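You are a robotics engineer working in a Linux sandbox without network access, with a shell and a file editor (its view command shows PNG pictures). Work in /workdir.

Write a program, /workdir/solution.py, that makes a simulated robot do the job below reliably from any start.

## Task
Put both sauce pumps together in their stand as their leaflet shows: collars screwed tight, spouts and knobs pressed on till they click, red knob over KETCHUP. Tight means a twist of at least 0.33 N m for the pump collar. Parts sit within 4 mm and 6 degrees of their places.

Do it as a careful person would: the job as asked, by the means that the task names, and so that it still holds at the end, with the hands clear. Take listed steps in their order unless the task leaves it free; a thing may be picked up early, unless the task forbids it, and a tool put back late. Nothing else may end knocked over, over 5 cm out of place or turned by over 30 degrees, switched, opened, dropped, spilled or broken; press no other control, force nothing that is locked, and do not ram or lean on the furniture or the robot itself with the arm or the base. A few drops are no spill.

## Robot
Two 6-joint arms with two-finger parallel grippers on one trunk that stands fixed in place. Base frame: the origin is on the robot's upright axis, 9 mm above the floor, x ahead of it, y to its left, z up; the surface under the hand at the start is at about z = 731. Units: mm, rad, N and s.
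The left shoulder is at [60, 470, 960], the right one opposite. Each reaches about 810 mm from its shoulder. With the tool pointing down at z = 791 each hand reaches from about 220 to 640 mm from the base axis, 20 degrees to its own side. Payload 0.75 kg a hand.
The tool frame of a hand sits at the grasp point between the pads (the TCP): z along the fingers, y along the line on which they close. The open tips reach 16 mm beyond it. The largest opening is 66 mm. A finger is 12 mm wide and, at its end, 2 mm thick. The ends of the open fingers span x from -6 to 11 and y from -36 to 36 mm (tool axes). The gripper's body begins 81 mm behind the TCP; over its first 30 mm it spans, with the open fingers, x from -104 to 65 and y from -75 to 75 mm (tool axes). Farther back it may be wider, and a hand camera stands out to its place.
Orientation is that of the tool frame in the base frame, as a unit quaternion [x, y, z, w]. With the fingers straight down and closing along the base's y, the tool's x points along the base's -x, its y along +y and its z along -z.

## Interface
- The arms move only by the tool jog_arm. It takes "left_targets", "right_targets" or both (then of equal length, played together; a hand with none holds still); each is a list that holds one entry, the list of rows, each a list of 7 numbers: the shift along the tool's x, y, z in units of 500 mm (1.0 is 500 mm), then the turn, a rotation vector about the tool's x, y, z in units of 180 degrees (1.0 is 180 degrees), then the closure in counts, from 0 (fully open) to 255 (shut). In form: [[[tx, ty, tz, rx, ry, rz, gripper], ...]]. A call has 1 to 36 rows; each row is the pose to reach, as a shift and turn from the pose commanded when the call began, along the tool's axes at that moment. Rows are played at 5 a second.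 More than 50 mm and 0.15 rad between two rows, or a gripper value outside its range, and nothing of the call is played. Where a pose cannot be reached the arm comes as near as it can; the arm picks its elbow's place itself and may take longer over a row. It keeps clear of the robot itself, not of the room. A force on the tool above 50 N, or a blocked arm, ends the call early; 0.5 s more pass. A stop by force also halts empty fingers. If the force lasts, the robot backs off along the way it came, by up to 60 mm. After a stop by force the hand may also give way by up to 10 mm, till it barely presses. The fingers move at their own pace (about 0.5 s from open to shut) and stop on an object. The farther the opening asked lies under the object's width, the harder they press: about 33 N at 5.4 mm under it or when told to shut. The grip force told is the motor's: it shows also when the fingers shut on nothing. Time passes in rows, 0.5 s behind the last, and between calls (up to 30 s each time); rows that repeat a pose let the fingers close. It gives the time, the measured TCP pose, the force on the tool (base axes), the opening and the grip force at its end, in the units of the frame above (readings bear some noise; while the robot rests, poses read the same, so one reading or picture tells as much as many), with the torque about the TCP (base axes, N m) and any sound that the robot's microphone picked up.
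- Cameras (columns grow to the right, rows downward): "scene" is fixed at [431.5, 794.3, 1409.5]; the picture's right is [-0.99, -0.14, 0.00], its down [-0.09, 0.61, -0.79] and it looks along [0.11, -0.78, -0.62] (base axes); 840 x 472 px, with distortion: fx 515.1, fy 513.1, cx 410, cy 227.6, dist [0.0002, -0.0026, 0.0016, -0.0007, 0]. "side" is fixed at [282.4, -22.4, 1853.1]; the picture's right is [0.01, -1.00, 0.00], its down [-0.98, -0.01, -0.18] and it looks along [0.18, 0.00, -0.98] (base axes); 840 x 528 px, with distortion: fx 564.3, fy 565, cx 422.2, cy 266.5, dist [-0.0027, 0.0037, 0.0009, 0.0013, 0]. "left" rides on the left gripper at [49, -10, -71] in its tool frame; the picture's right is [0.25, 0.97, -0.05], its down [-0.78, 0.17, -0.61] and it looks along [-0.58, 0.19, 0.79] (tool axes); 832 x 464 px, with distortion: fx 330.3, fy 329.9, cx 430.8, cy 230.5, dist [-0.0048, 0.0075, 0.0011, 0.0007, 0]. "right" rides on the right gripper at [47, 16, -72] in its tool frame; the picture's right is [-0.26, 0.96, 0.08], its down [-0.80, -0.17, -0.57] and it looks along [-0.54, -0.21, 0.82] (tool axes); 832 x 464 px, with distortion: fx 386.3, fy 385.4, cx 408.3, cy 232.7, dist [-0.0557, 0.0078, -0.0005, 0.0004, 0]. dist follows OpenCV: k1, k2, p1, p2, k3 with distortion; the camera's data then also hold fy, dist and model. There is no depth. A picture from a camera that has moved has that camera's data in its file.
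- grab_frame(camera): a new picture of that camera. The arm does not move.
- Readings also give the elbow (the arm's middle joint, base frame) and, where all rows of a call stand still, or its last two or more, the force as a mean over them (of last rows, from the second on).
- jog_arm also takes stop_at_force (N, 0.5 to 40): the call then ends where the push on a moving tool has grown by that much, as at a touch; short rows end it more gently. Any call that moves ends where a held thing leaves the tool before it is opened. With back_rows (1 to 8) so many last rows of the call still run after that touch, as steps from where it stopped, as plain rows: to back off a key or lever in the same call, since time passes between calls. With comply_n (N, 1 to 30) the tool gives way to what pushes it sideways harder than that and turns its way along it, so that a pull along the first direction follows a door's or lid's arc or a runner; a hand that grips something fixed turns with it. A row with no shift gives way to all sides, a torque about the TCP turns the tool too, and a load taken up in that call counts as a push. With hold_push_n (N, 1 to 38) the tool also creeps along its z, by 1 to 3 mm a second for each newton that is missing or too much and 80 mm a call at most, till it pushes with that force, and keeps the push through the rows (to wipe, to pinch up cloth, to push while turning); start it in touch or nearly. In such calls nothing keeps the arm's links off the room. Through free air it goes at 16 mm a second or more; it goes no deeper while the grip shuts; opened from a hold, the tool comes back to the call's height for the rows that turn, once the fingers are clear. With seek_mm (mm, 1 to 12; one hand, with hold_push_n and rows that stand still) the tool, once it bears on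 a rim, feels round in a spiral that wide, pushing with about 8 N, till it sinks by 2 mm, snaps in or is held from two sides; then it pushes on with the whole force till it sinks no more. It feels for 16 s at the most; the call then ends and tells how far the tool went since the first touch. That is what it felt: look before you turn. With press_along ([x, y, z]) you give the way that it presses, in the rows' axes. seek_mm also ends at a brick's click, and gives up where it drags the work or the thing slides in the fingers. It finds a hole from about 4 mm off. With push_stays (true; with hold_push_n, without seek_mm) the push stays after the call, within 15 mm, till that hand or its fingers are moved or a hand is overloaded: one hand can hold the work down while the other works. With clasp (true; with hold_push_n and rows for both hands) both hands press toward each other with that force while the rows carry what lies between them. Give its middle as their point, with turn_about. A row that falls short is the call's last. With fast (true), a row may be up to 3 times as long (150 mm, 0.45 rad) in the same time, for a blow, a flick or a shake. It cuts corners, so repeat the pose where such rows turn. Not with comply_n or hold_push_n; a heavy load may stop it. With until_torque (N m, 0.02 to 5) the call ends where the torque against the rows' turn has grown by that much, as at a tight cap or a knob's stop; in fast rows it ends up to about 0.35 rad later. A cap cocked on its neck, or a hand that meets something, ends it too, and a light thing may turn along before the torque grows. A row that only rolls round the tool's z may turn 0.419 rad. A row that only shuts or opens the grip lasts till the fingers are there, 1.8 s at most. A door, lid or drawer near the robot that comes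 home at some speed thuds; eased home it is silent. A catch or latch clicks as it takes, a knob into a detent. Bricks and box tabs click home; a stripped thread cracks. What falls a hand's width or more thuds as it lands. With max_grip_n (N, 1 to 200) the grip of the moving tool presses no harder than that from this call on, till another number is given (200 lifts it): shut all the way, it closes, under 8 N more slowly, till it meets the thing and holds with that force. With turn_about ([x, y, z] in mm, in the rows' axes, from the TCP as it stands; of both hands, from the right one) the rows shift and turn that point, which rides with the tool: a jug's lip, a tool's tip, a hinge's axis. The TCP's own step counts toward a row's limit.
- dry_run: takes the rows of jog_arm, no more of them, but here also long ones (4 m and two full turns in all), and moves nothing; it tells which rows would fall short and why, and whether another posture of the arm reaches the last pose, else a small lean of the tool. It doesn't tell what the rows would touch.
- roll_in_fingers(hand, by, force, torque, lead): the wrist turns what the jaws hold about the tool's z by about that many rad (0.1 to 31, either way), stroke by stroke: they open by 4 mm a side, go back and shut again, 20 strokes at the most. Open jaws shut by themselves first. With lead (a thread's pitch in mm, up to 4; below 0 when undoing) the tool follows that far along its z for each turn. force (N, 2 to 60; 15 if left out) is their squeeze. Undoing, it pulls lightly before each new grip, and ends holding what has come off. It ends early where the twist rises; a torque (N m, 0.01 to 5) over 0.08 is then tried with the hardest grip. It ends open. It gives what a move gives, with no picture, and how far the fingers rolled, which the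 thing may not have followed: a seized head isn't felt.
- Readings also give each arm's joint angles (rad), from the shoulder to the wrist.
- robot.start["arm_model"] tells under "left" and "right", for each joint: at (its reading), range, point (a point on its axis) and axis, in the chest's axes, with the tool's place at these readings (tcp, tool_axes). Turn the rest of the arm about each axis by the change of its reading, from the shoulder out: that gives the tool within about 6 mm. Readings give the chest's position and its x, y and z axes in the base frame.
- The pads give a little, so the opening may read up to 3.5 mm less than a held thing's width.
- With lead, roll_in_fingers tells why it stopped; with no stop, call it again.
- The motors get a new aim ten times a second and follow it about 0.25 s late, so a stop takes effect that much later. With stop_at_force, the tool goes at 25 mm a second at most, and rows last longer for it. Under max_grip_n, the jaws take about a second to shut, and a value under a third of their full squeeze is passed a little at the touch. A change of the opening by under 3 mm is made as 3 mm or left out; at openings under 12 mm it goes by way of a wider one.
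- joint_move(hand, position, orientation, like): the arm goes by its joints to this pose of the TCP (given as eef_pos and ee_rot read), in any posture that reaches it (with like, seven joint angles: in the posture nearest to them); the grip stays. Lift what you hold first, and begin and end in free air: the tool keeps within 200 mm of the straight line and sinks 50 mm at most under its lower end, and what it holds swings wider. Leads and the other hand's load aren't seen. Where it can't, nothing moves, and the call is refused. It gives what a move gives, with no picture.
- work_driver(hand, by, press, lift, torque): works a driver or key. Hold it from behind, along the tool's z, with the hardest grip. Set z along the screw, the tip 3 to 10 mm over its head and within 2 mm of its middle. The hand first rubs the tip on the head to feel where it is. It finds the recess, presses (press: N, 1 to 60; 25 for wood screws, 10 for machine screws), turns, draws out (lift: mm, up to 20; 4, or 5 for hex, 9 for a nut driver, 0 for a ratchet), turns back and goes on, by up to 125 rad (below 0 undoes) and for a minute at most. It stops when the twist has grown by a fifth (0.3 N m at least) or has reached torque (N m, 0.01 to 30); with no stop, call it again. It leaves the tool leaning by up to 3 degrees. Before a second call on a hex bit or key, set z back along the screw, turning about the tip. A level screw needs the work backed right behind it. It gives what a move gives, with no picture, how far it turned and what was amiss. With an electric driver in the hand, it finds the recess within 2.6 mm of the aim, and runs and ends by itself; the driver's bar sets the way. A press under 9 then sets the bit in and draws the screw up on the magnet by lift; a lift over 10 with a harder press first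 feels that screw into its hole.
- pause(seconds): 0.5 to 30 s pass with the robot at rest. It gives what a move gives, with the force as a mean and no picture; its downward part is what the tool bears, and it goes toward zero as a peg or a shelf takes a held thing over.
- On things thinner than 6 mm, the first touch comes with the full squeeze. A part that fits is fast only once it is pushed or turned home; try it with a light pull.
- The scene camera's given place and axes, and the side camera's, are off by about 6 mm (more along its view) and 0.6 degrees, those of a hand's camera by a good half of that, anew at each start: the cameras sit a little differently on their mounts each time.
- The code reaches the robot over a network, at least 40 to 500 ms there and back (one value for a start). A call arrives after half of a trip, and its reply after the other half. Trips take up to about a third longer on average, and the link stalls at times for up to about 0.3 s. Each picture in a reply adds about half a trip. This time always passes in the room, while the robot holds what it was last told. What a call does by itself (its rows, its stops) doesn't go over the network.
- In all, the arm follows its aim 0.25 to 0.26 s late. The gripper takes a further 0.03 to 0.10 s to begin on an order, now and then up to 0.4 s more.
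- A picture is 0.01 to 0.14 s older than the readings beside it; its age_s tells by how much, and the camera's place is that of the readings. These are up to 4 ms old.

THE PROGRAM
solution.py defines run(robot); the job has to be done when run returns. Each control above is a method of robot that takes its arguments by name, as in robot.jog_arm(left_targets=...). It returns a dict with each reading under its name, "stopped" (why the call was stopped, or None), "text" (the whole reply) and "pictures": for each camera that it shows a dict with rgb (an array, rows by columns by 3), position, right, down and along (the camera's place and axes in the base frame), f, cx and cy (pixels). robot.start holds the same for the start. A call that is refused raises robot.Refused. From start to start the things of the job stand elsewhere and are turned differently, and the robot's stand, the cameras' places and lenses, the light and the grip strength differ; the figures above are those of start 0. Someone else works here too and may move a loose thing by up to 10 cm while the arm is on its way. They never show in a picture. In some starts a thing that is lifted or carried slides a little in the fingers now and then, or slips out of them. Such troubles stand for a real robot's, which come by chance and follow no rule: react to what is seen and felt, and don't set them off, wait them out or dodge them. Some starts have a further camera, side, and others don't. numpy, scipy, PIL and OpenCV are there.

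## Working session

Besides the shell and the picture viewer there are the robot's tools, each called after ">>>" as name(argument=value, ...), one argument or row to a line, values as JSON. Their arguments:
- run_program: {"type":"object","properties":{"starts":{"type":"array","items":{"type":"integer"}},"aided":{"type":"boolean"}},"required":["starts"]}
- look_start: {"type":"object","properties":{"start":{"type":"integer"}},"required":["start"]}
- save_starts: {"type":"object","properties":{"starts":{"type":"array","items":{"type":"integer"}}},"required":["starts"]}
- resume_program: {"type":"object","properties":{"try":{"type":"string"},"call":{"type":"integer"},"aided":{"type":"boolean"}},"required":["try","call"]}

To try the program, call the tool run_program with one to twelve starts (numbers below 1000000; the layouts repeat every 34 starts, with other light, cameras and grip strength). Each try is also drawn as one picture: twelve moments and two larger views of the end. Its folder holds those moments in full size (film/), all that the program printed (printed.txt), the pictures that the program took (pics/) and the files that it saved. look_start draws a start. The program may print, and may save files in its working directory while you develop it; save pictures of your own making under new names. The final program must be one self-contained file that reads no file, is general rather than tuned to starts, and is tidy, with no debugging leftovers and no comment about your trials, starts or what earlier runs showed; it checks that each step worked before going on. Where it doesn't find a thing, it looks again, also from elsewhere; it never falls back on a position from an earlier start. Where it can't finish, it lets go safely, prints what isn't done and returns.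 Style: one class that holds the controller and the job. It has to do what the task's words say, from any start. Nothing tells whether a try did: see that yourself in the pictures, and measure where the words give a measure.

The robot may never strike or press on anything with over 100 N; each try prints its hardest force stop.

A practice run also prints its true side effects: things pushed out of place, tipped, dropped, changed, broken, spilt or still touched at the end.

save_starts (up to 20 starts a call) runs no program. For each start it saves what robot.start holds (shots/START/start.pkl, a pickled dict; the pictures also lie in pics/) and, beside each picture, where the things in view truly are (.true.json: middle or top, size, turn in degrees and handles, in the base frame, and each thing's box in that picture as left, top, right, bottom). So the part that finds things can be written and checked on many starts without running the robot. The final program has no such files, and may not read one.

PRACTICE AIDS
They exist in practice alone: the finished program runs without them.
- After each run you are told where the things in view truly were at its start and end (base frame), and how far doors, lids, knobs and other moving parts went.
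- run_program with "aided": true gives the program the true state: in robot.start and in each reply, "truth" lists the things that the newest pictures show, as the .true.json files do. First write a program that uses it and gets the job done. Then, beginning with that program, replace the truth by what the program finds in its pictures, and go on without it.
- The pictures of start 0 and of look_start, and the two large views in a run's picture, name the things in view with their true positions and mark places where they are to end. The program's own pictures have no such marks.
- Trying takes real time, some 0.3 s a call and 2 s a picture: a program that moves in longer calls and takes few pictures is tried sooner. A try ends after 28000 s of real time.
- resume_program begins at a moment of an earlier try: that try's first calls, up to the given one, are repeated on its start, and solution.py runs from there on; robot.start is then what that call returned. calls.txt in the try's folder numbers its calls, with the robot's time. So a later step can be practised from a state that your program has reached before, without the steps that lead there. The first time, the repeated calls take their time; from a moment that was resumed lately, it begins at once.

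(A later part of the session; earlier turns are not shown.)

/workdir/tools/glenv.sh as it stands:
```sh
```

View /workdir/v/a.png

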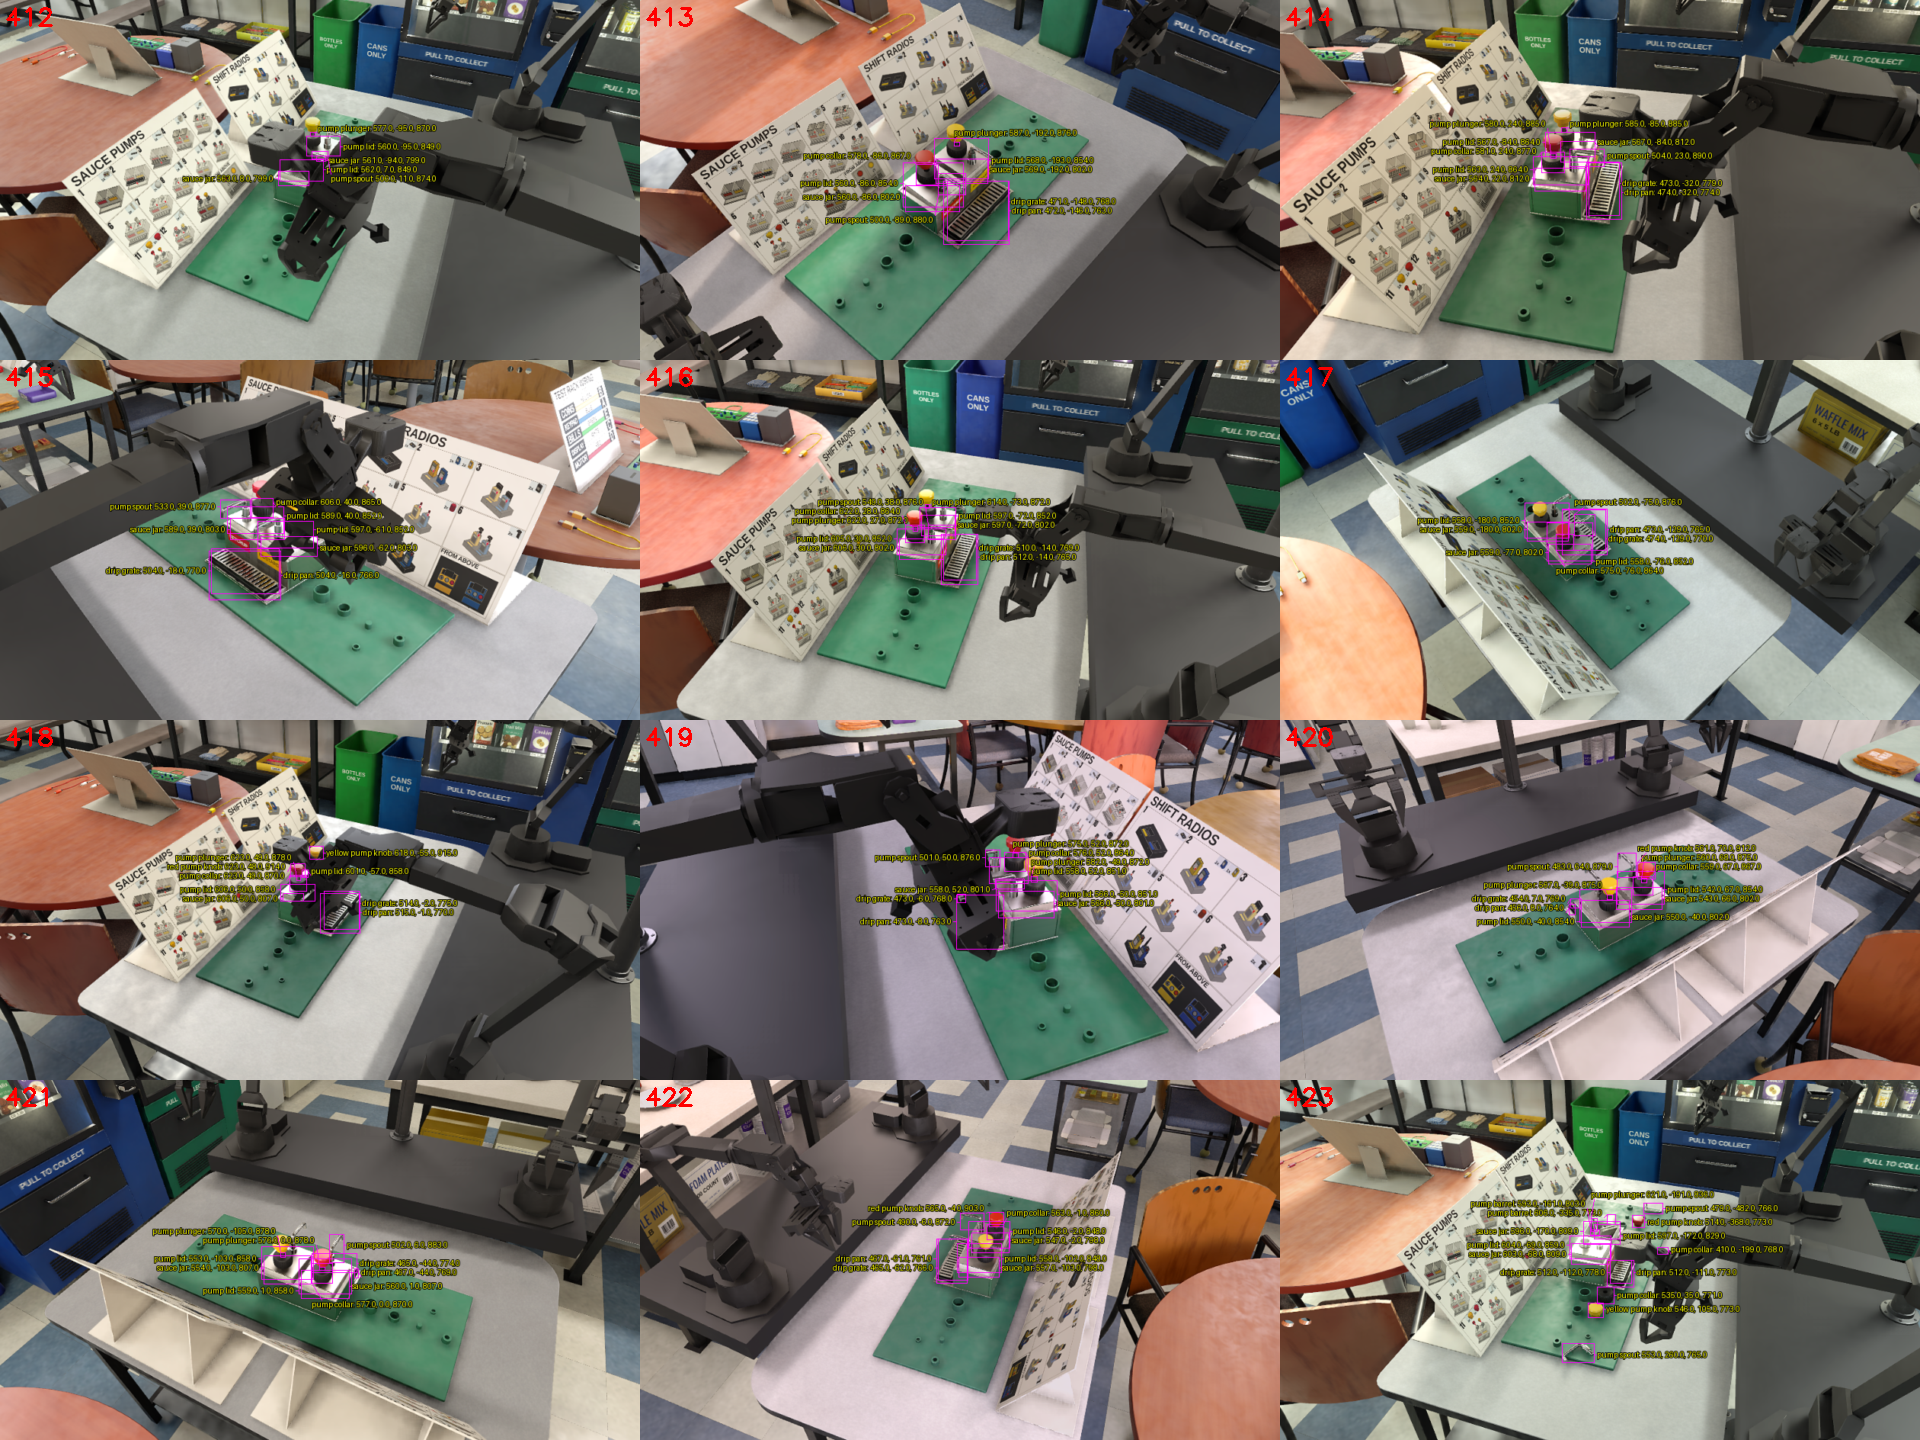

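View /workdir/runs/046_start423/film.png

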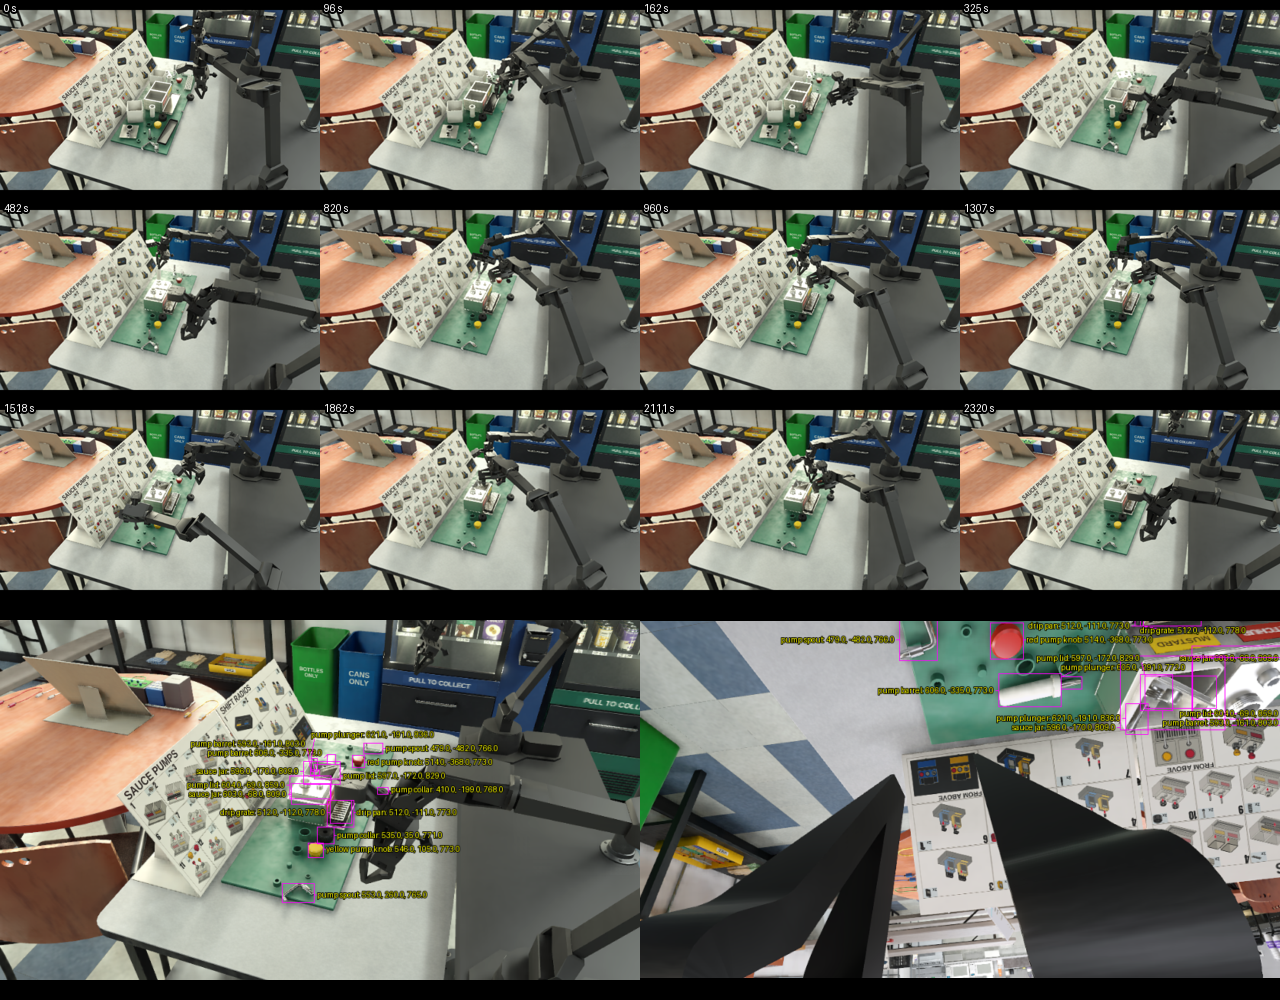

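```bash
cd /workdir && . tools/env.sh; python - <<'E'
import glob
d='/workdir/runs/046_start423'
calls=[l.split() for l in open(d+'/calls.txt')]
g=[(int(c[0]),float(c[1])) for c in calls if c[3]=='grab_frame']
p=sorted((int(f.split('/')[-1].split('_')[0]),f.split('_')[-1][0]) for f in glob.glob(d+'/pics/*.png') if '/000_' not in f)
print(' '.join(f'{n}{c}@{t:.0f}' for (a,t),(n,c) in zip(g,p) if 640<t<1400))
E
cat tools/pics.py
```

```text
425r@646 430r@661 431l@661 434r@663 435l@663 437r@666 438l@666 442r@672 443l@672 447l@680 449l@682 453l@688 460l@699 461r@699 466l@704 467r@705 474l@717 475r@717 483l@727 484r@728 487l@732 488r@732 491r@738 493r@740 498r@746 503r@757 504l@757 507r@760 508l@760 517r@775 518l@775 530r@790 531l@790 534r@795 535l@795 539r@804 541r@806 563r@838 564l@838 567r@843 568l@843 571r@849 572l@849 575r@854 576l@854 581r@862 582l@862 586s@866 587s@866 590l@872 594r@881 596r@887 598r@889 603r@895 606r@902 607l@902 609r@905 610l@905 615r@911 616l@911 622r@918 623l@918 628r@924 629l@924 632r@928 633l@928 636r@935 637l@936 649r@951 650l@951 653r@956 654l@956 655s@960 656s@960 661r@970 663l@978 665r@990 667r@996 669l@1002 673r@1015 675r@1018 681r@1028 683r@1031 700r@1056 701l@1056 704r@1060 705l@1060 709r@1065 710l@1065 713r@1070 714l@1071 719r@1078 720l@1079 725r@1093 728r@1100 730r@1103 747r@1126 748l@1126 751r@1132 752l@1132 755r@1137 756l@1138 759r@1143 760l@1143 765r@1152 766l@1152 770r@1167 773r@1174 775r@1176 790r@1196 791l@1196 794r@1202 795l@1202 798r@1207 799l@1208 802r@1213 803l@1213 808r@1221 809l@1222 813r@1236 816r@1243 818r@1245 832r@1266 833l@1267 836r@1274 837l@1274 840r@1282 841l@1282 844r@1290 845l@1291 850r@1301 851l@1301 852s@1307 853s@1307 856r@1314 858r@1324 860r@1330 862r@1336 864r@1339 866r@1343 868r@1345 870r@1350 872r@1361 874r@1366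 877l@1373 880l@1376 882l@1379 884l@1382 886l@1386 888r@1397
"""python tools/pics.py RUN N,N,.. [cols] [crop x0,y0,x1,y1] [scale]: raw pictures -> v/a.png"""
import sys,glob,cv2,numpy as np,view
d=view.folder(sys.argv[1]);cols=int((sys.argv[3:]+[3])[0]);x0,y0,x1,y1=map(int,(sys.argv[4:]+['0,0,832,464'])[0].split(','));s=float((sys.argv[5:]+[.5])[0]);ims=[]
for n in sys.argv[2].split(','):
    f=glob.glob(f'{d}/pics/{int(n):03}_*.png')[0];im=cv2.resize(cv2.imread(f)[y0:y1,x0:x1],None,fx=s,fy=s,interpolation=cv2.INTER_AREA);cv2.putText(im,f.split('/')[-1][:-4],(3,14),0,.5,(0,255,255),1);ims.append(im)
ims+=[0*ims[0]]*(-len(ims)%cols)
cv2.imwrite('/workdir/v/a.png',np.vstack([np.hstack(ims[i:i+cols]) for i in range(0,len(ims),cols)]))
```

>>> save_starts(
  starts=[423],
)

```text
shots/423: start.pkl, pics/000_scene.true.json, pics/000_right.true.json, pics/000_left.true.json, pics/000_side.true.json
```

```bash
cd /workdir && . tools/env.sh; python tools/pics.py 046_423 503,504,517,518,530,531,534,535,563,564,567,568,571,572,575,576,581,582,590,594,598,603,606,607 4 200,0,680,330 .9
```

```text
(no output)
```

View /workdir/v/a.png

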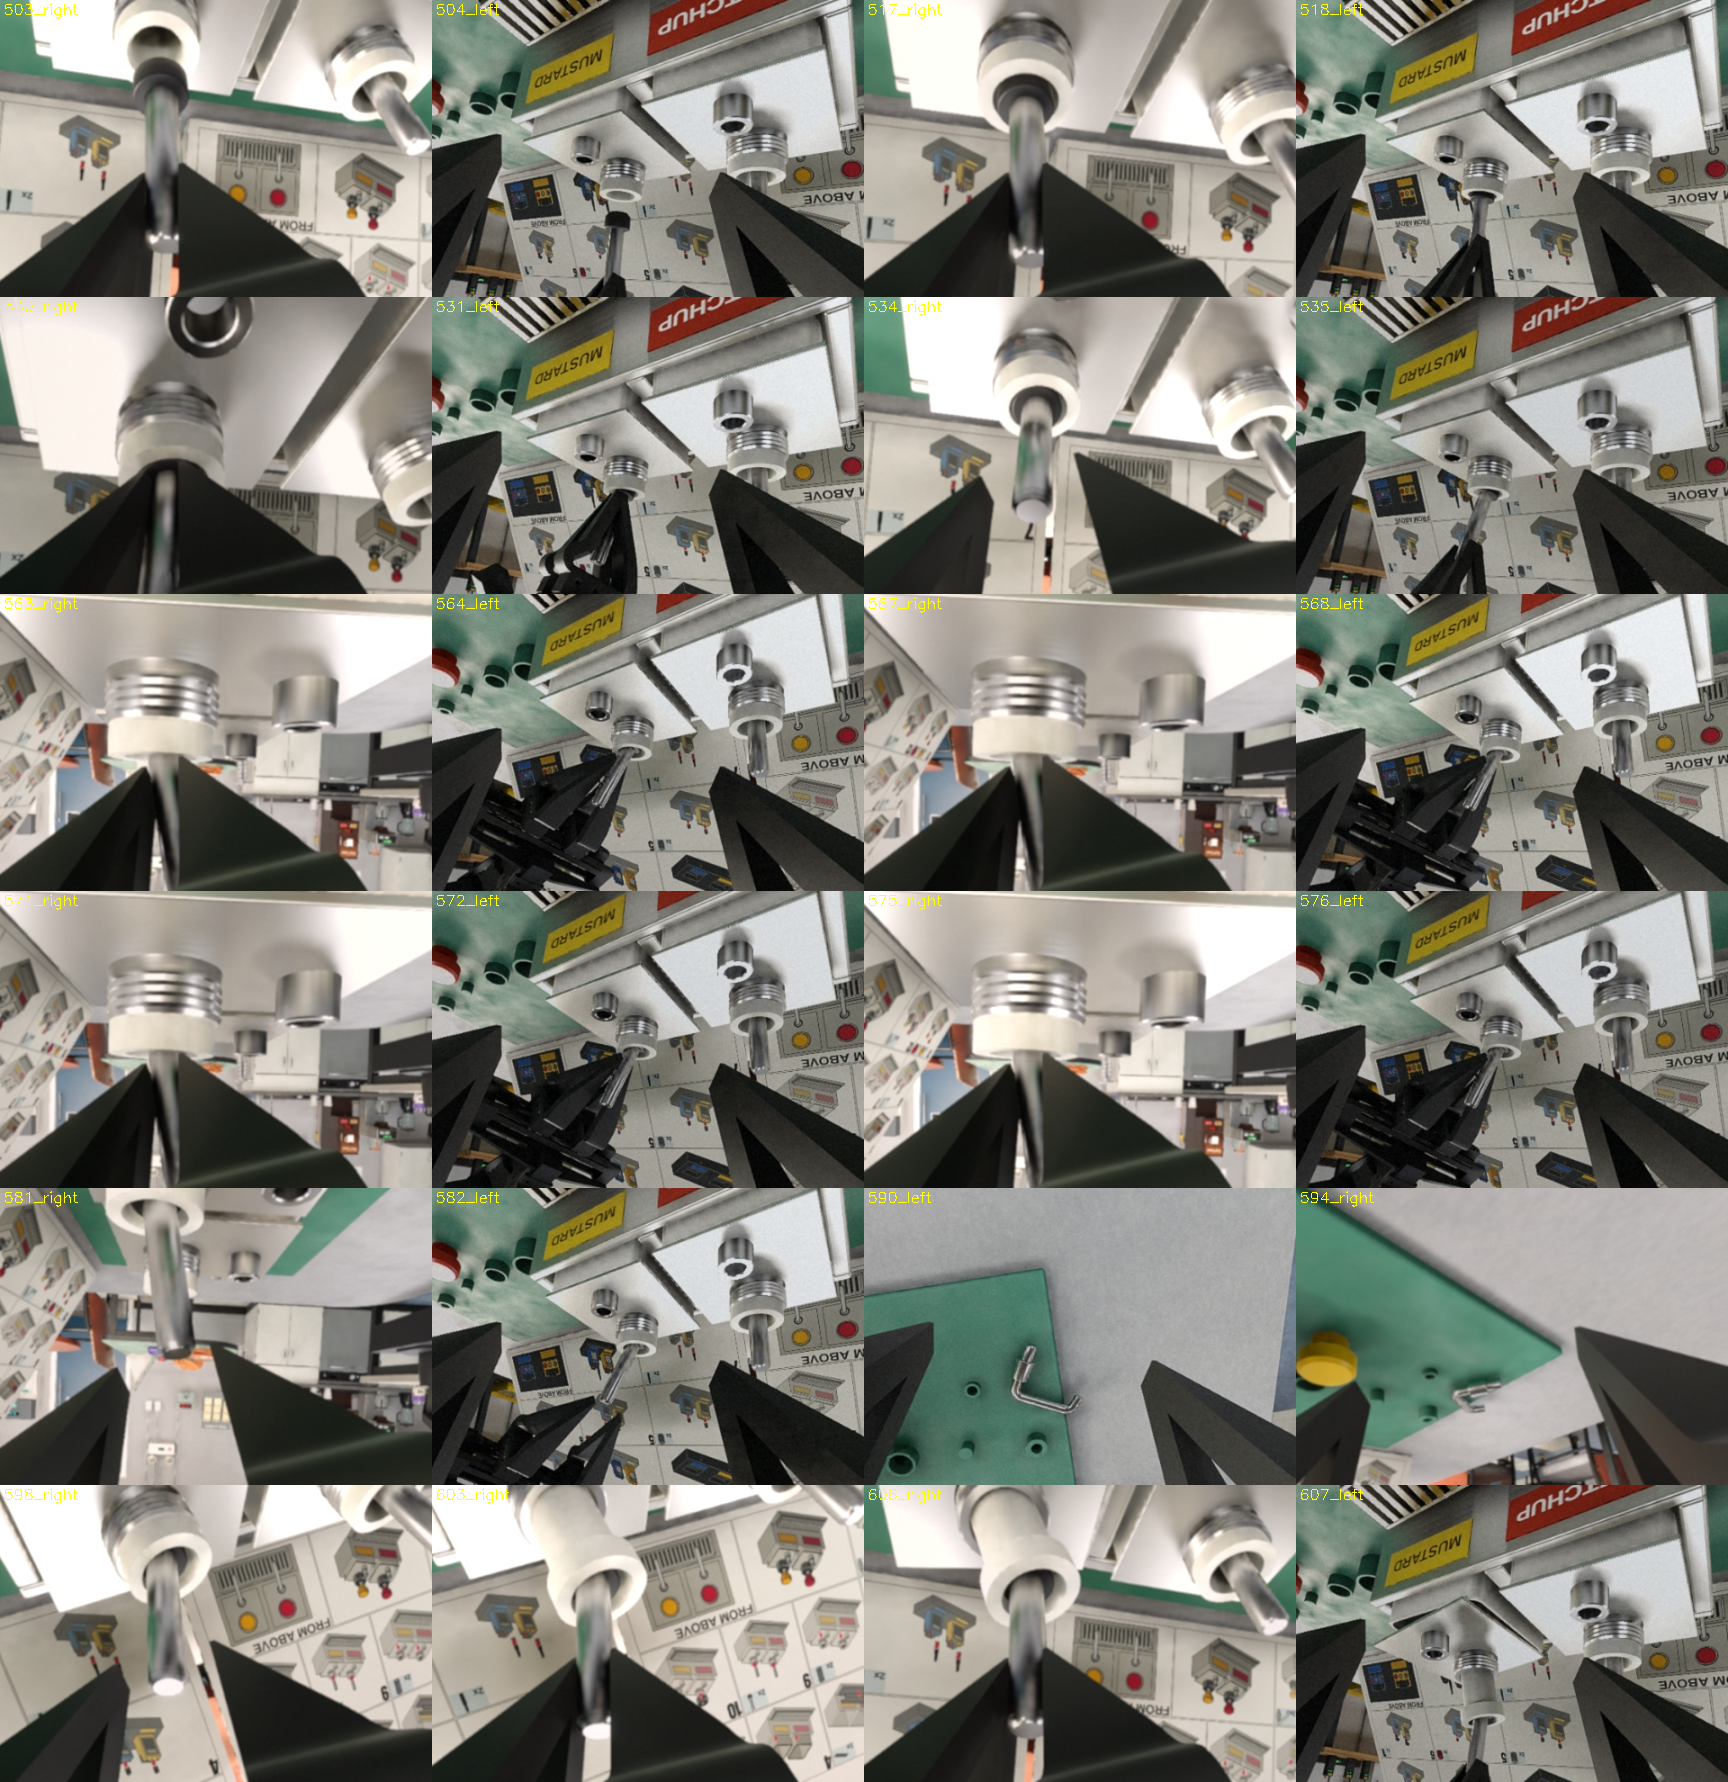

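```bash
cd /workdir && . tools/env.sh; cat code/d_parts.py | cut -c1-170; sed -n '/    def blur/,/    def size/p;/    def hang/,/    def twists/p;/    def belief/,/    def in_sight/p;/    def look(/,/    def ground/p' code/e_know.py; grep -n "plunger\|\"finger\"" code/a_geom.py | cut -c1-200
```

```text
# ------------------------------------------------------------------------------------------------ the parts

TABLE_Z, ROUND = -10, 24
COMPASS = about(Z, 2.4 * np.arange(96)) @ about(Y, np.arccos(np.linspace(-.99, .99, 96))) @ Z


def solid(z0, z1, outer=0, inner=-9999, at=(0, 0), half=(0, 0)):
    """What lies between two heights and between two distances from a rectangle."""
    return Record(at=np.array([*at, (z0 + z1) / 2], "f"), half=np.array([*half, (z1 - z0) / 2], "f"),
                  inner=inner, outer=outer)


def distance_to(body, points):
    def corner(a, b):
        return np.hypot(np.maximum(a, 0), np.maximum(b, 0)) + np.minimum(np.maximum(a, b), 0)

    x, y, z = (np.abs(points[..., k] - body.at[k]) - body.half[k] for k in range(3))
    radius = corner(x, y)
    return corner(np.maximum(radius - body.outer, body.inner - radius), z)


SOLIDS = {
    "stand": [solid(0, 84.2, half=(59.4, 111.8)), solid(0, 11.5, 0, -2.9, (TRAY_X, 0), (31.6, 107)),
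              solid(0, 8.1, at=(-32.6, 0), half=(92, 111.8))],
    "mat": [solid(0, height, outer, at=(x, y)) for x, y, outer, _, height in HOLDERS],
    "ground": [solid(-99, -1.5, at=(-19.9, 0), half=(159.9, 410.2)), solid(-999, TABLE_Z - 1.5, half=(999, 999))],
    "leaflets": [solid(0, 315, at=(95, 0), half=(105, 480))],
    "platform": [solid(0, 838, half=(205, 720))],
    "pan": [solid(0, 14, 5, 2.1, half=(21.5, 95)), solid(0, 3, 4, half=(21.5, 95))],
    "grate": [solid(0, 16, 0, -2.5, half=(21.5, 94.5)), solid(8, 16, half=(21.5, 94.5))],
    "jar": [solid(0, 92, 7, 4.4, half=(43, 38)), solid(0, 3, 6, half=(43, 38))],
    "lid": [solid(6, 8.1, half=(52, 47)), solid(0, 6, 0, -2, half=(45.5, 40.5)),
            solid(8, 24.6, 18.9, at=(NECK_X, 0)), solid(8, 22.5, 10.4, at=(SOCKET_X, 0))],
    "barrel": [solid(0, 85, 13.7), solid(85, 95, 17.5, 12)],
    "ball": [solid(0, 16, 7.5)],
    "spring": [solid(0, 50, 10)],
    "plunger": [solid(0, 13, 10.3), solid(13, 73, 5.9)],
    "collar": [solid(0, 26.5, 24.4)],
    "knob": [solid(0, 15, 13.9), solid(15, 30, 21)],
    "spout": [solid(14.3, 33, 8.5), solid(0, 52, 4.65), solid(47.6, 57, 4.65, at=(-30, 0), half=(26, 0)),
              solid(33.7, 50, 4.65, at=(-62, 0))],
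}


def grips(point, width, azimuths=(0,), tilts=range(-170, 181, 10), banks=(0,), beyond=8, lowest=-99, cost=0, play=9):
    """Grips that pinch a part at a point, with the tips so far beyond it but not under a lowest height.

    Each is (pose of the tips in the part, the jaws' gap on the way there and when shut, cost); the angles are in degrees.
    """
    found = []
    for azimuth, tilt, bank in itertools.product(azimuths, tilts, banks):
        T = pose(tool_axes(azimuth * DEG, tilt * DEG, bank * DEG), point) @ pose(at=beyond * Z)
        rise = max(lowest - T[2, 3] + 5 * abs(T[2, 0]), 0)
        for extra, more in ((play, 0), (.6 * play, .8))[:1 + (play > 6)]:
            found.append((shifted(T, rise * Z), (min(width + 2 * extra, WIDE_OPEN), width), cost + more))
    return found


def edge_grips(x, y, thickness):
    """Grips on both faces of a flat part at a point of its edge."""
    found = grips((np.hypot(x, y), 0, thickness / 2), thickness, (90,), range(-60, 61, 15), (90,), beyond=3, cost=4, play=6)
    return [(pose(about(Z, np.arctan2(y, x))) @ tips, *rest) for tips, *rest in found]


def resting(shape, ups):
    """Poses in which a mesh touches the ground over the origin, each with one of some directions pointing up."""
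    return np.array([pose(R, -(R @ shape.middle) * [1, 1, 0] - (shape.V @ R[2]).min() * Z)
                     for R in (aligning(np.array(up, float), Z) for up in ups)])


def visibility(shape, dots):
    """For each direction of the compass, which of some dots on a mesh can be seen from there."""
    found = []
    for way in COMPASS:
        M = pose(aligning(way, -Z), 250 * Z) @ pose(at=-shape.middle)
        points = apply(M, dots)
        found.append(cast([(shape, M)], points / points[:, 2:])[0] > points[:, 2] - .5)
    return np.array(found)


def part_kind(name, host, seat, mouth, drop, turns, ups, holds, pushes=()):
    """What is known of a kind of part.

    It belongs at a seat in its host. On the way down it first meets the assembly at the height of its mouth
    above that seat, and it is let go at the height of its drop. It looks the same so many times in a turn about
    z, and it can rest with any of the ups pointing up. It is carried with one of the holds and put in with up to its
    force, after which it may stand proud by some mm; a push fit is then pressed home with one of the pushes.
    """
    shape, random = MESHES[name], np.random.default_rng(0)
    likes = pose(about(Z, np.arange(turns) * 2 * np.pi / turns))
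    flips = {"ball": np.arange(0, 71, 10), "spring": np.array([0, 180])}.get(name, np.zeros(1))
    likes = (likes[:, None] @ swung(np.eye(4), about(Y, -flips * DEG), shape.middle)).reshape(-1, 4, 4)
    corners = shape.V[shape.F]
    area = norm(np.cross(corners[:, 1] - corners[:, 0], corners[:, 2] - corners[:, 0]))
    share = area / np.bincount(shape.labels, area)[shape.labels] ** .7
    face = np.searchsorted(np.cumsum(share), (np.arange(96) + .5) / 96 * share.sum())
    dots = (corners[face] * random.dirichlet([1, 1, 1], 96)[..., None]).sum(1)
    cloud = (corners[:, None] * random.dirichlet([.4] * 3, (len(corners), 24))[..., None]).sum(2).reshape(-1, 3)
    cloud = cloud[np.unique((cloud / (3 + shape.radius / 6)).round(), True, axis=0)[1]]
    pieces = np.unique(ALIKE[shape.labels])
    extremes = [V[(V @ COMPASS[::3].T).argmax(0)]
                for V in (corners[ALIKE[shape.labels] == piece].reshape(-1, 3) for piece in pieces)]
    worth = np.full(256, .3 if name == "stand" else -.15)
    worth[[L.room, L.mat]], worth[[L.robot, BEYOND]], worth[np.isin(ALIKE, ALIKE[shape.labels])] = -1, 0, .6
    holds, pushes = (Record(**dict(zip(("tips", "jaws", "costs"), map(np.array, zip(*rows))))) if rows else None
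                     for rows in (holds, pushes))
    return Record(name=name, host=host, seat=np.array(seat, float), mouth=mouth, drop=drop, turns=turns, likes=likes,
                  proud={"plunger": 36, "collar": 15, "knob": 9, "spout": 10}.get(name, 2.6),
                  force={"plunger": 35, "knob": 7, "spout": 7}.get(name, 0),
                  bays=(0,) if name in ("pan", "grate") else (1, -1), rests=resting(shape, ups), shape=shape,
                  worth=worth, pieces=pieces, corners=np.array(extremes), dots=dots, names=shape.labels[face],
                  visible=visibility(shape, dots), cloud=cloud, holds=holds, pushes=pushes)


LEANS, BELOW, AROUND = range(-70, 71, 5), range(115, 246, 5), range(0, 360, 15)
TIPPED = [(*side, rise) for side in ((1, 0), (-1, 0), (0, 1), (0, -1)) for rise in (.85, .5)]
KINDS = {kind.name: kind for kind in (
    part_kind("pan", "stand", (TRAY_X, 0, 8.2), 3.3, 0, 2, [Z, -Z, X],
              sum((grips((-25.1, y, 10), 2.8, (90, 270), LEANS, lowest=5.5, cost=abs(y) / 15, play=5)
                   for y in (-40, -20, 0, 20, 40)), grips((0, 98.6, 10), 2.8, (0, 180), LEANS, lowest=5.5, cost=6, play=5))
              + sum((grips((0, y, 6), 53, (90, 270), beyond=3, cost=3, play=6) for y in (-30, 0, 30)), [])
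              + edge_grips(21, 0, 14)),
    part_kind("grate", "pan", (0, 0, 3.3), 10.7, 5, 2, [Z, -Z, X],
              sum((grips((0, y, 13), 43, (90, 270), LEANS, lowest=8, cost=abs(y) / 10, play=5)
                   + grips((0, y, 6), 43, (90, 270), BELOW, beyond=4, play=5) for y in (-40, -20, 0, 20, 40)), [])
              + sum((grips((0, y, 13), 43, (90, 270), LEANS[::2], lowest=6, cost=12, play=5) for y in (-82, 82)), [])
              + grips((20.2, 0, 2), 2.5, (90, 270), BELOW, beyond=2, cost=4, play=5)
              + edge_grips(18, 0, 16)),
    part_kind("jar", "stand", (0, BAY_Y, 8.2), 76, 0, 2, [Z, X, Y],
              grips((48.8, 0, 87), 2.4, (90, 270), LEANS, lowest=80.5, play=6)
              + grips((0, 43.8, 87), 2.4, (0, 180), LEANS, lowest=80.5, play=6)),
    part_kind("lid", "jar", (0, 0, 86.3), 6, 0, 1, [Z],
              grips((NECK_X, 0, 19), 37.4, AROUND, range(-40, 61, 10), beyond=7, lowest=10.5)
              + sum((grips((x, y, -1.3), 2, (0, 180), BELOW, beyond=3, play=6) for x in (-20, 0, 20) for y in (39.5, -39.5)), [])
              + edge_grips(0, 39, 8) + edge_grips(0, -39, 8) + edge_grips(45, 0, 8) + edge_grips(-46, 0, 8)),
    part_kind("barrel", "lid", (NECK_X, 0, -60.4), 85, 7, ROUND, [Z, (1, 0, .046), -Z],
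              grips((0, 0, 90), 35, beyond=9, lowest=81) + grips((0, 0, 90), 35, beyond=2, cost=4)),
    part_kind("ball", "barrel", (0, 0, 6.7), 91, 91, ROUND, [Z],
              sum((grips((x, 0, 8), 16, tilts=(0,), beyond=2.5, cost=4 + x * x, play=4) for x in (0, 2.8, -2.8)),
                  grips((0, 0, 8), 16, tilts=(0,), beyond=5.5))),
    part_kind("spring", "barrel", (0, 0, 8.3), 86.7, 60, ROUND, [Z, X],
              grips((0, 0, 41), 20, beyond=7.5) + grips((0, 0, 41), 20, beyond=2.5, cost=4, play=4)),
    part_kind("plunger", "barrel", (0, 0, 58.4), 36.6, 0, ROUND, [Z, (1, 0, -.075)],
              grips((0, 0, 58), 11.8, beyond=9) + grips((0, 0, 50), 11.8, beyond=5.5, cost=1)
              + grips((0, 0, 7), 20.6, beyond=2.5, cost=4, play=4),
              sum((grips((0, 0, 63), 11.8, tilts=(tilt,), cost=abs(tilt - 52) / 4) for tilt in range(0, 71, 5)), [])),
    part_kind("collar", "lid", (NECK_X, 0, 12.3), 59, 8, ROUND, [Z, X, -Z],
              grips((0, 0, 15), 48.6, beyond=8)),
    part_kind("knob", "plunger", (0, 0, 60), 13, 2, ROUND, [Z, X, -Z, (.9, 0, .43)],
              grips((0, 0, 21), 42, beyond=8),
              grips((3, 0, 0), 0, tilts=range(10, 61, 10), beyond=0, lowest=31, play=0)),
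    part_kind("spout", "lid", (SOCKET_X, 0, 8.2), 14.3, 2, 1, [(.08, 1, -.035), (.08, -1, -.035), Z],
              sum((grips((x, 0, 52.3), 9.3, banks=(90, -90), beyond=3.8, cost=5, play=7) for x in (-20, -40)),
                  grips((0, 0, 26), 17, AROUND, range(-90, 91, 10), beyond=6.5)
                  + grips((0, 0, 26), 17, (70, 90, 110, 250, 270, 290), (-85, -60, 60, 85), beyond=2.5, cost=4, play=4)),
              sum((grips((6.5, 0, 0), 9.3, (azimuth,), (tilt,), beyond=0, lowest=35.7, cost=abs(azimuth) / 3 + 70 / tilt, play=6)
                   for azimuth in range(-20, 21, 5) for tilt in range(20, 81, 10)), [])),
)}
LONG, HIDDEN, HOLLOW = ("pan", "grate"), ("ball", "spring"), ("pan", "grate", "jar", "collar")
STAND = part_kind("stand", "mat", (0, 0, 0), 0, 0, 1, [Z], ())


def nearest_like(kind, W, like, scale=1):
    """Of the poses in which a part looks as at W, the one that is turned most like another."""
    if kind.name == "ball":
        return shifted(like, apply(W - like, kind.shape.middle * scale))
    poses = W @ stretched(kind.likes, scale)
    W = poses[(poses[:, :3, :3] * like[:3, :3]).sum((1, 2)).argmax()]
    return W @ pose(about(Z, heading(inverse(W) @ like))) if kind.turns == ROUND else W


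def turned_round(kind, rests):
    """Some poses of a part, each turned about z by steps until it looks the same again."""
    return np.array([pose(about(Z, azimuth * DEG)) @ rest for rest in rests
                     for azimuth in range(0, 360 // kind.turns if abs(rest[2, 2]) > .99 else 360, 30)])


def distinct(kind, poses, apart, most):
    """The first few of some poses of a part that differ by more than an angle, or by a like shift."""
    found, middle, ball = [], pose(at=kind.dots.mean(0)), kind.name == "ball"
    while len(poses) and len(found) < most:
        found.append(poses[0])
        twins = poses[0] @ kind.likes[:1 if ball else None] @ middle
        turned = np.einsum("aij,bij->ab", poses[:, :3, :3], twins[:, :3, :3]).max(1) < 1 + 2 * np.cos(apart)
        poses = poses[turned & (not ball) | (norm((poses @ middle - twins[0])[:, :3, 3]) > 30 * apart)]
    return np.array(found)


def likeness(kind, poses, views):
    """How well the labels in some views agree with a part at each of some poses in the mat's frame."""
    total = 0
    for view in views:
        M = inverse(view.camera.T) @ poses
        points = apply(M, kind.dots)
        rows, columns = pixels_at(view, flattened(points))
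        found, clear = view.labels[rows, columns], points[..., 2] < view.depth[rows, columns] + 4
        front = clear & kind.visible[((inverse(M)[..., :3, 3] - kind.shape.middle) @ COMPASS.T).argmax(-1)]
        total = (total + (kind.worth[found] * clear).sum(-1) / (clear.sum(-1) + 2)
                 + .6 * (front & (found == kind.names)).sum(-1) / (front.sum(-1) + 1))
    return total


def coverage(kind, poses, views):
    """How well a part at each of some poses covers the hints in some views: pixels on the borders of its labels."""
    total, ways = 0, about(Z, np.arange(12) * np.pi / 6)[:, :2, 0].T.astype("f")
    for view in views:
        points = apply(inverse(view.camera.T) @ poses[:, None], kind.corners).astype("f")
        nearest = points[..., 2].min(2)[:, view.pieces]
        outside = (view.hints @ ways - (flattened(points) @ ways).max(2)[:, view.pieces]).max(2) * nearest
        shows = (nearest > 15) & (nearest < view.depth[pixels_at(view, view.hints)] + 4)
        total = total + (shows / (1 + outside.clip(0) / (1 + kind.shape.radius / 25))).sum(1) / 40
    return total


def backed(T, by, rise=1):
    """A tool pose drawn back along the fingers and, by the rise, along z, but not along the line on which they close."""
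    up = Z - T[..., :3, 1] * T[..., 2, 1:2]
    return shifted(T, unit(rise * up * np.sign(.3 - T[..., 2, 2:3]) - T[..., :3, 2]) * by)


    def blur(self, frame, spread):
        """Makes a frame more unsure by a spread (degrees, mm); a held part turns about the grip."""
        root = np.diag(np.multiply(spread, [DEG] * 3 + [1] * 3))
        if frame.scales and frame.parent and frame.parent.arm:
            root[3:, :3] = skew(TIPS / 2 - frame.T[:3, 3]) @ root[:3, :3]
        self.P[frame.slot, frame.slot] += root @ root.T

    def loosen(self, frame, spread, keep=0.):
        """Makes a frame as unsure as the spread says, keeping a share of what was known."""
        self.P[frame.slot] *= keep
        self.P[:, frame.slot] *= keep
        self.blur(frame, np.multiply(spread, np.sqrt(1 - keep ** 2)))

    def size(self, frame):
    def hang(self, part, parent, spread):
        part.T, part.parent = self.in_frame(parent, self.pose_of(part)), parent
        self.loosen(part, spread)

    def twists(self, frame):
    def belief(self):
        return self.offsets, [frame.T for frame in self.frames], self.P.copy()

    def believe(self, belief, step=None):
        self.offsets, poses, self.P = belief[0], belief[1], belief[2].copy()
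        for frame, T in zip(self.frames, poses):
            frame.T = nudged(T, step[frame.slot]) if frame.slot and step is not None else T
        if step is not None:
            self.offsets = self.offsets + step[:len(self.offsets)]

    # ---------------------------------------------------------------------------------------------- looking

    def in_sight(self, view):
    def look(self, *cameras):
        """Takes pictures in; a loose part that does not show at its place is followed if it plainly stands nearby."""
        self.take_in(self.pictures(*cameras))
        for part in self.parts * self.surveyed:
            if part.parent is self.mat and part.bay is None and part.fit is not None:
                was, belief, part.doubted = part.T, self.belief(), part.fit < FAINT
                if part.doubted and self.find(part, self.views[-len(cameras):], HASTY) > PLAIN and part.flat:
                    part.doubted = span(part.T, was, 300 * (part is self.stand)) > 150
                if part.doubted:
                    self.believe(belief)
                    part.known, part.fit = True, 0

    def inspect(self, part, *cameras):
        """Looks at a part and tells whether it may be there; where it shows badly, poses farther off are tried."""
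        def score(poses):
            return likeness(part.kind, self.in_frame(self.mat, self.in_world(part.parent, poses)), views)

        self.look(*cameras)
        views, loose = self.views[-len(cameras):], part.parent is self.mat
        if part.fit is not None and part.fit < PLAIN:
            tries, former = [(part.fit, self.belief())], score(part.T)
            play = .5 if part.parent.shape == "barrel" else 4
            self.loosen(part, (2.5, 12, 2.5, 5, 1, 5) if part.parent.arm else (5, 5, 8, play, play, 1 if loose else 4))
            start = self.belief()
            poses = nudged(part.T, 1.5 * self.random.multivariate_normal(np.zeros(6), self.P[part.slot, part.slot], 1000))
            slides = np.outer(range(-100, 101, 20) if part.shape in LONG else [0], Y)
            for part.T in [*part.T @ pose(at=slides), *poses[np.argsort(-score(poses))[:4]]]:
                matched, due = self.fit(views, [part])[part.number]
                if matched > max(PLAIN, part.fit + .15) * (due + 5) and score(part.T) > former - .1:
                    tries.append((matched / (due + 5), self.belief()))
                self.believe(start)
            part.fit, best = max(tries, key=lambda found: found[0])
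            self.believe(best)
        return part.fit is None or part.fit > FAINT or not loose and score(part.T) > .3

    def gauge(self, plunger, views):
        """Finds how high a plunger stands in its barrel by fits from several heights, as the rod's sides match at any."""
        self.loosen(plunger, (2, 2, 2, .5, .5, 3))
        start, tries = self.belief(), []
        for plunger.T in shifted(plunger.T, np.outer(np.arange(0, 31, 5) + plunger.kind.seat[2] - plunger.T[2, 3], Z)):
            matched, due = self.fit(views, [plunger])[plunger.number]
            tries.append((matched - due / 4, matched / max(due, 20), self.belief()))
            self.believe(start)
        _, plunger.fit, best = max(tries, key=lambda found: found[0])
        self.believe(best)

    def ground(self, points, margin=0):
241:    "plunger": [lathe([(None, 0), (7.8, 0), (10.3, 2.5), (10.3, 13), (5.9, 13), (5.9, 71.5), (4.5, 73), (None, 73)],
251:    "finger": finger_pieces(),
```

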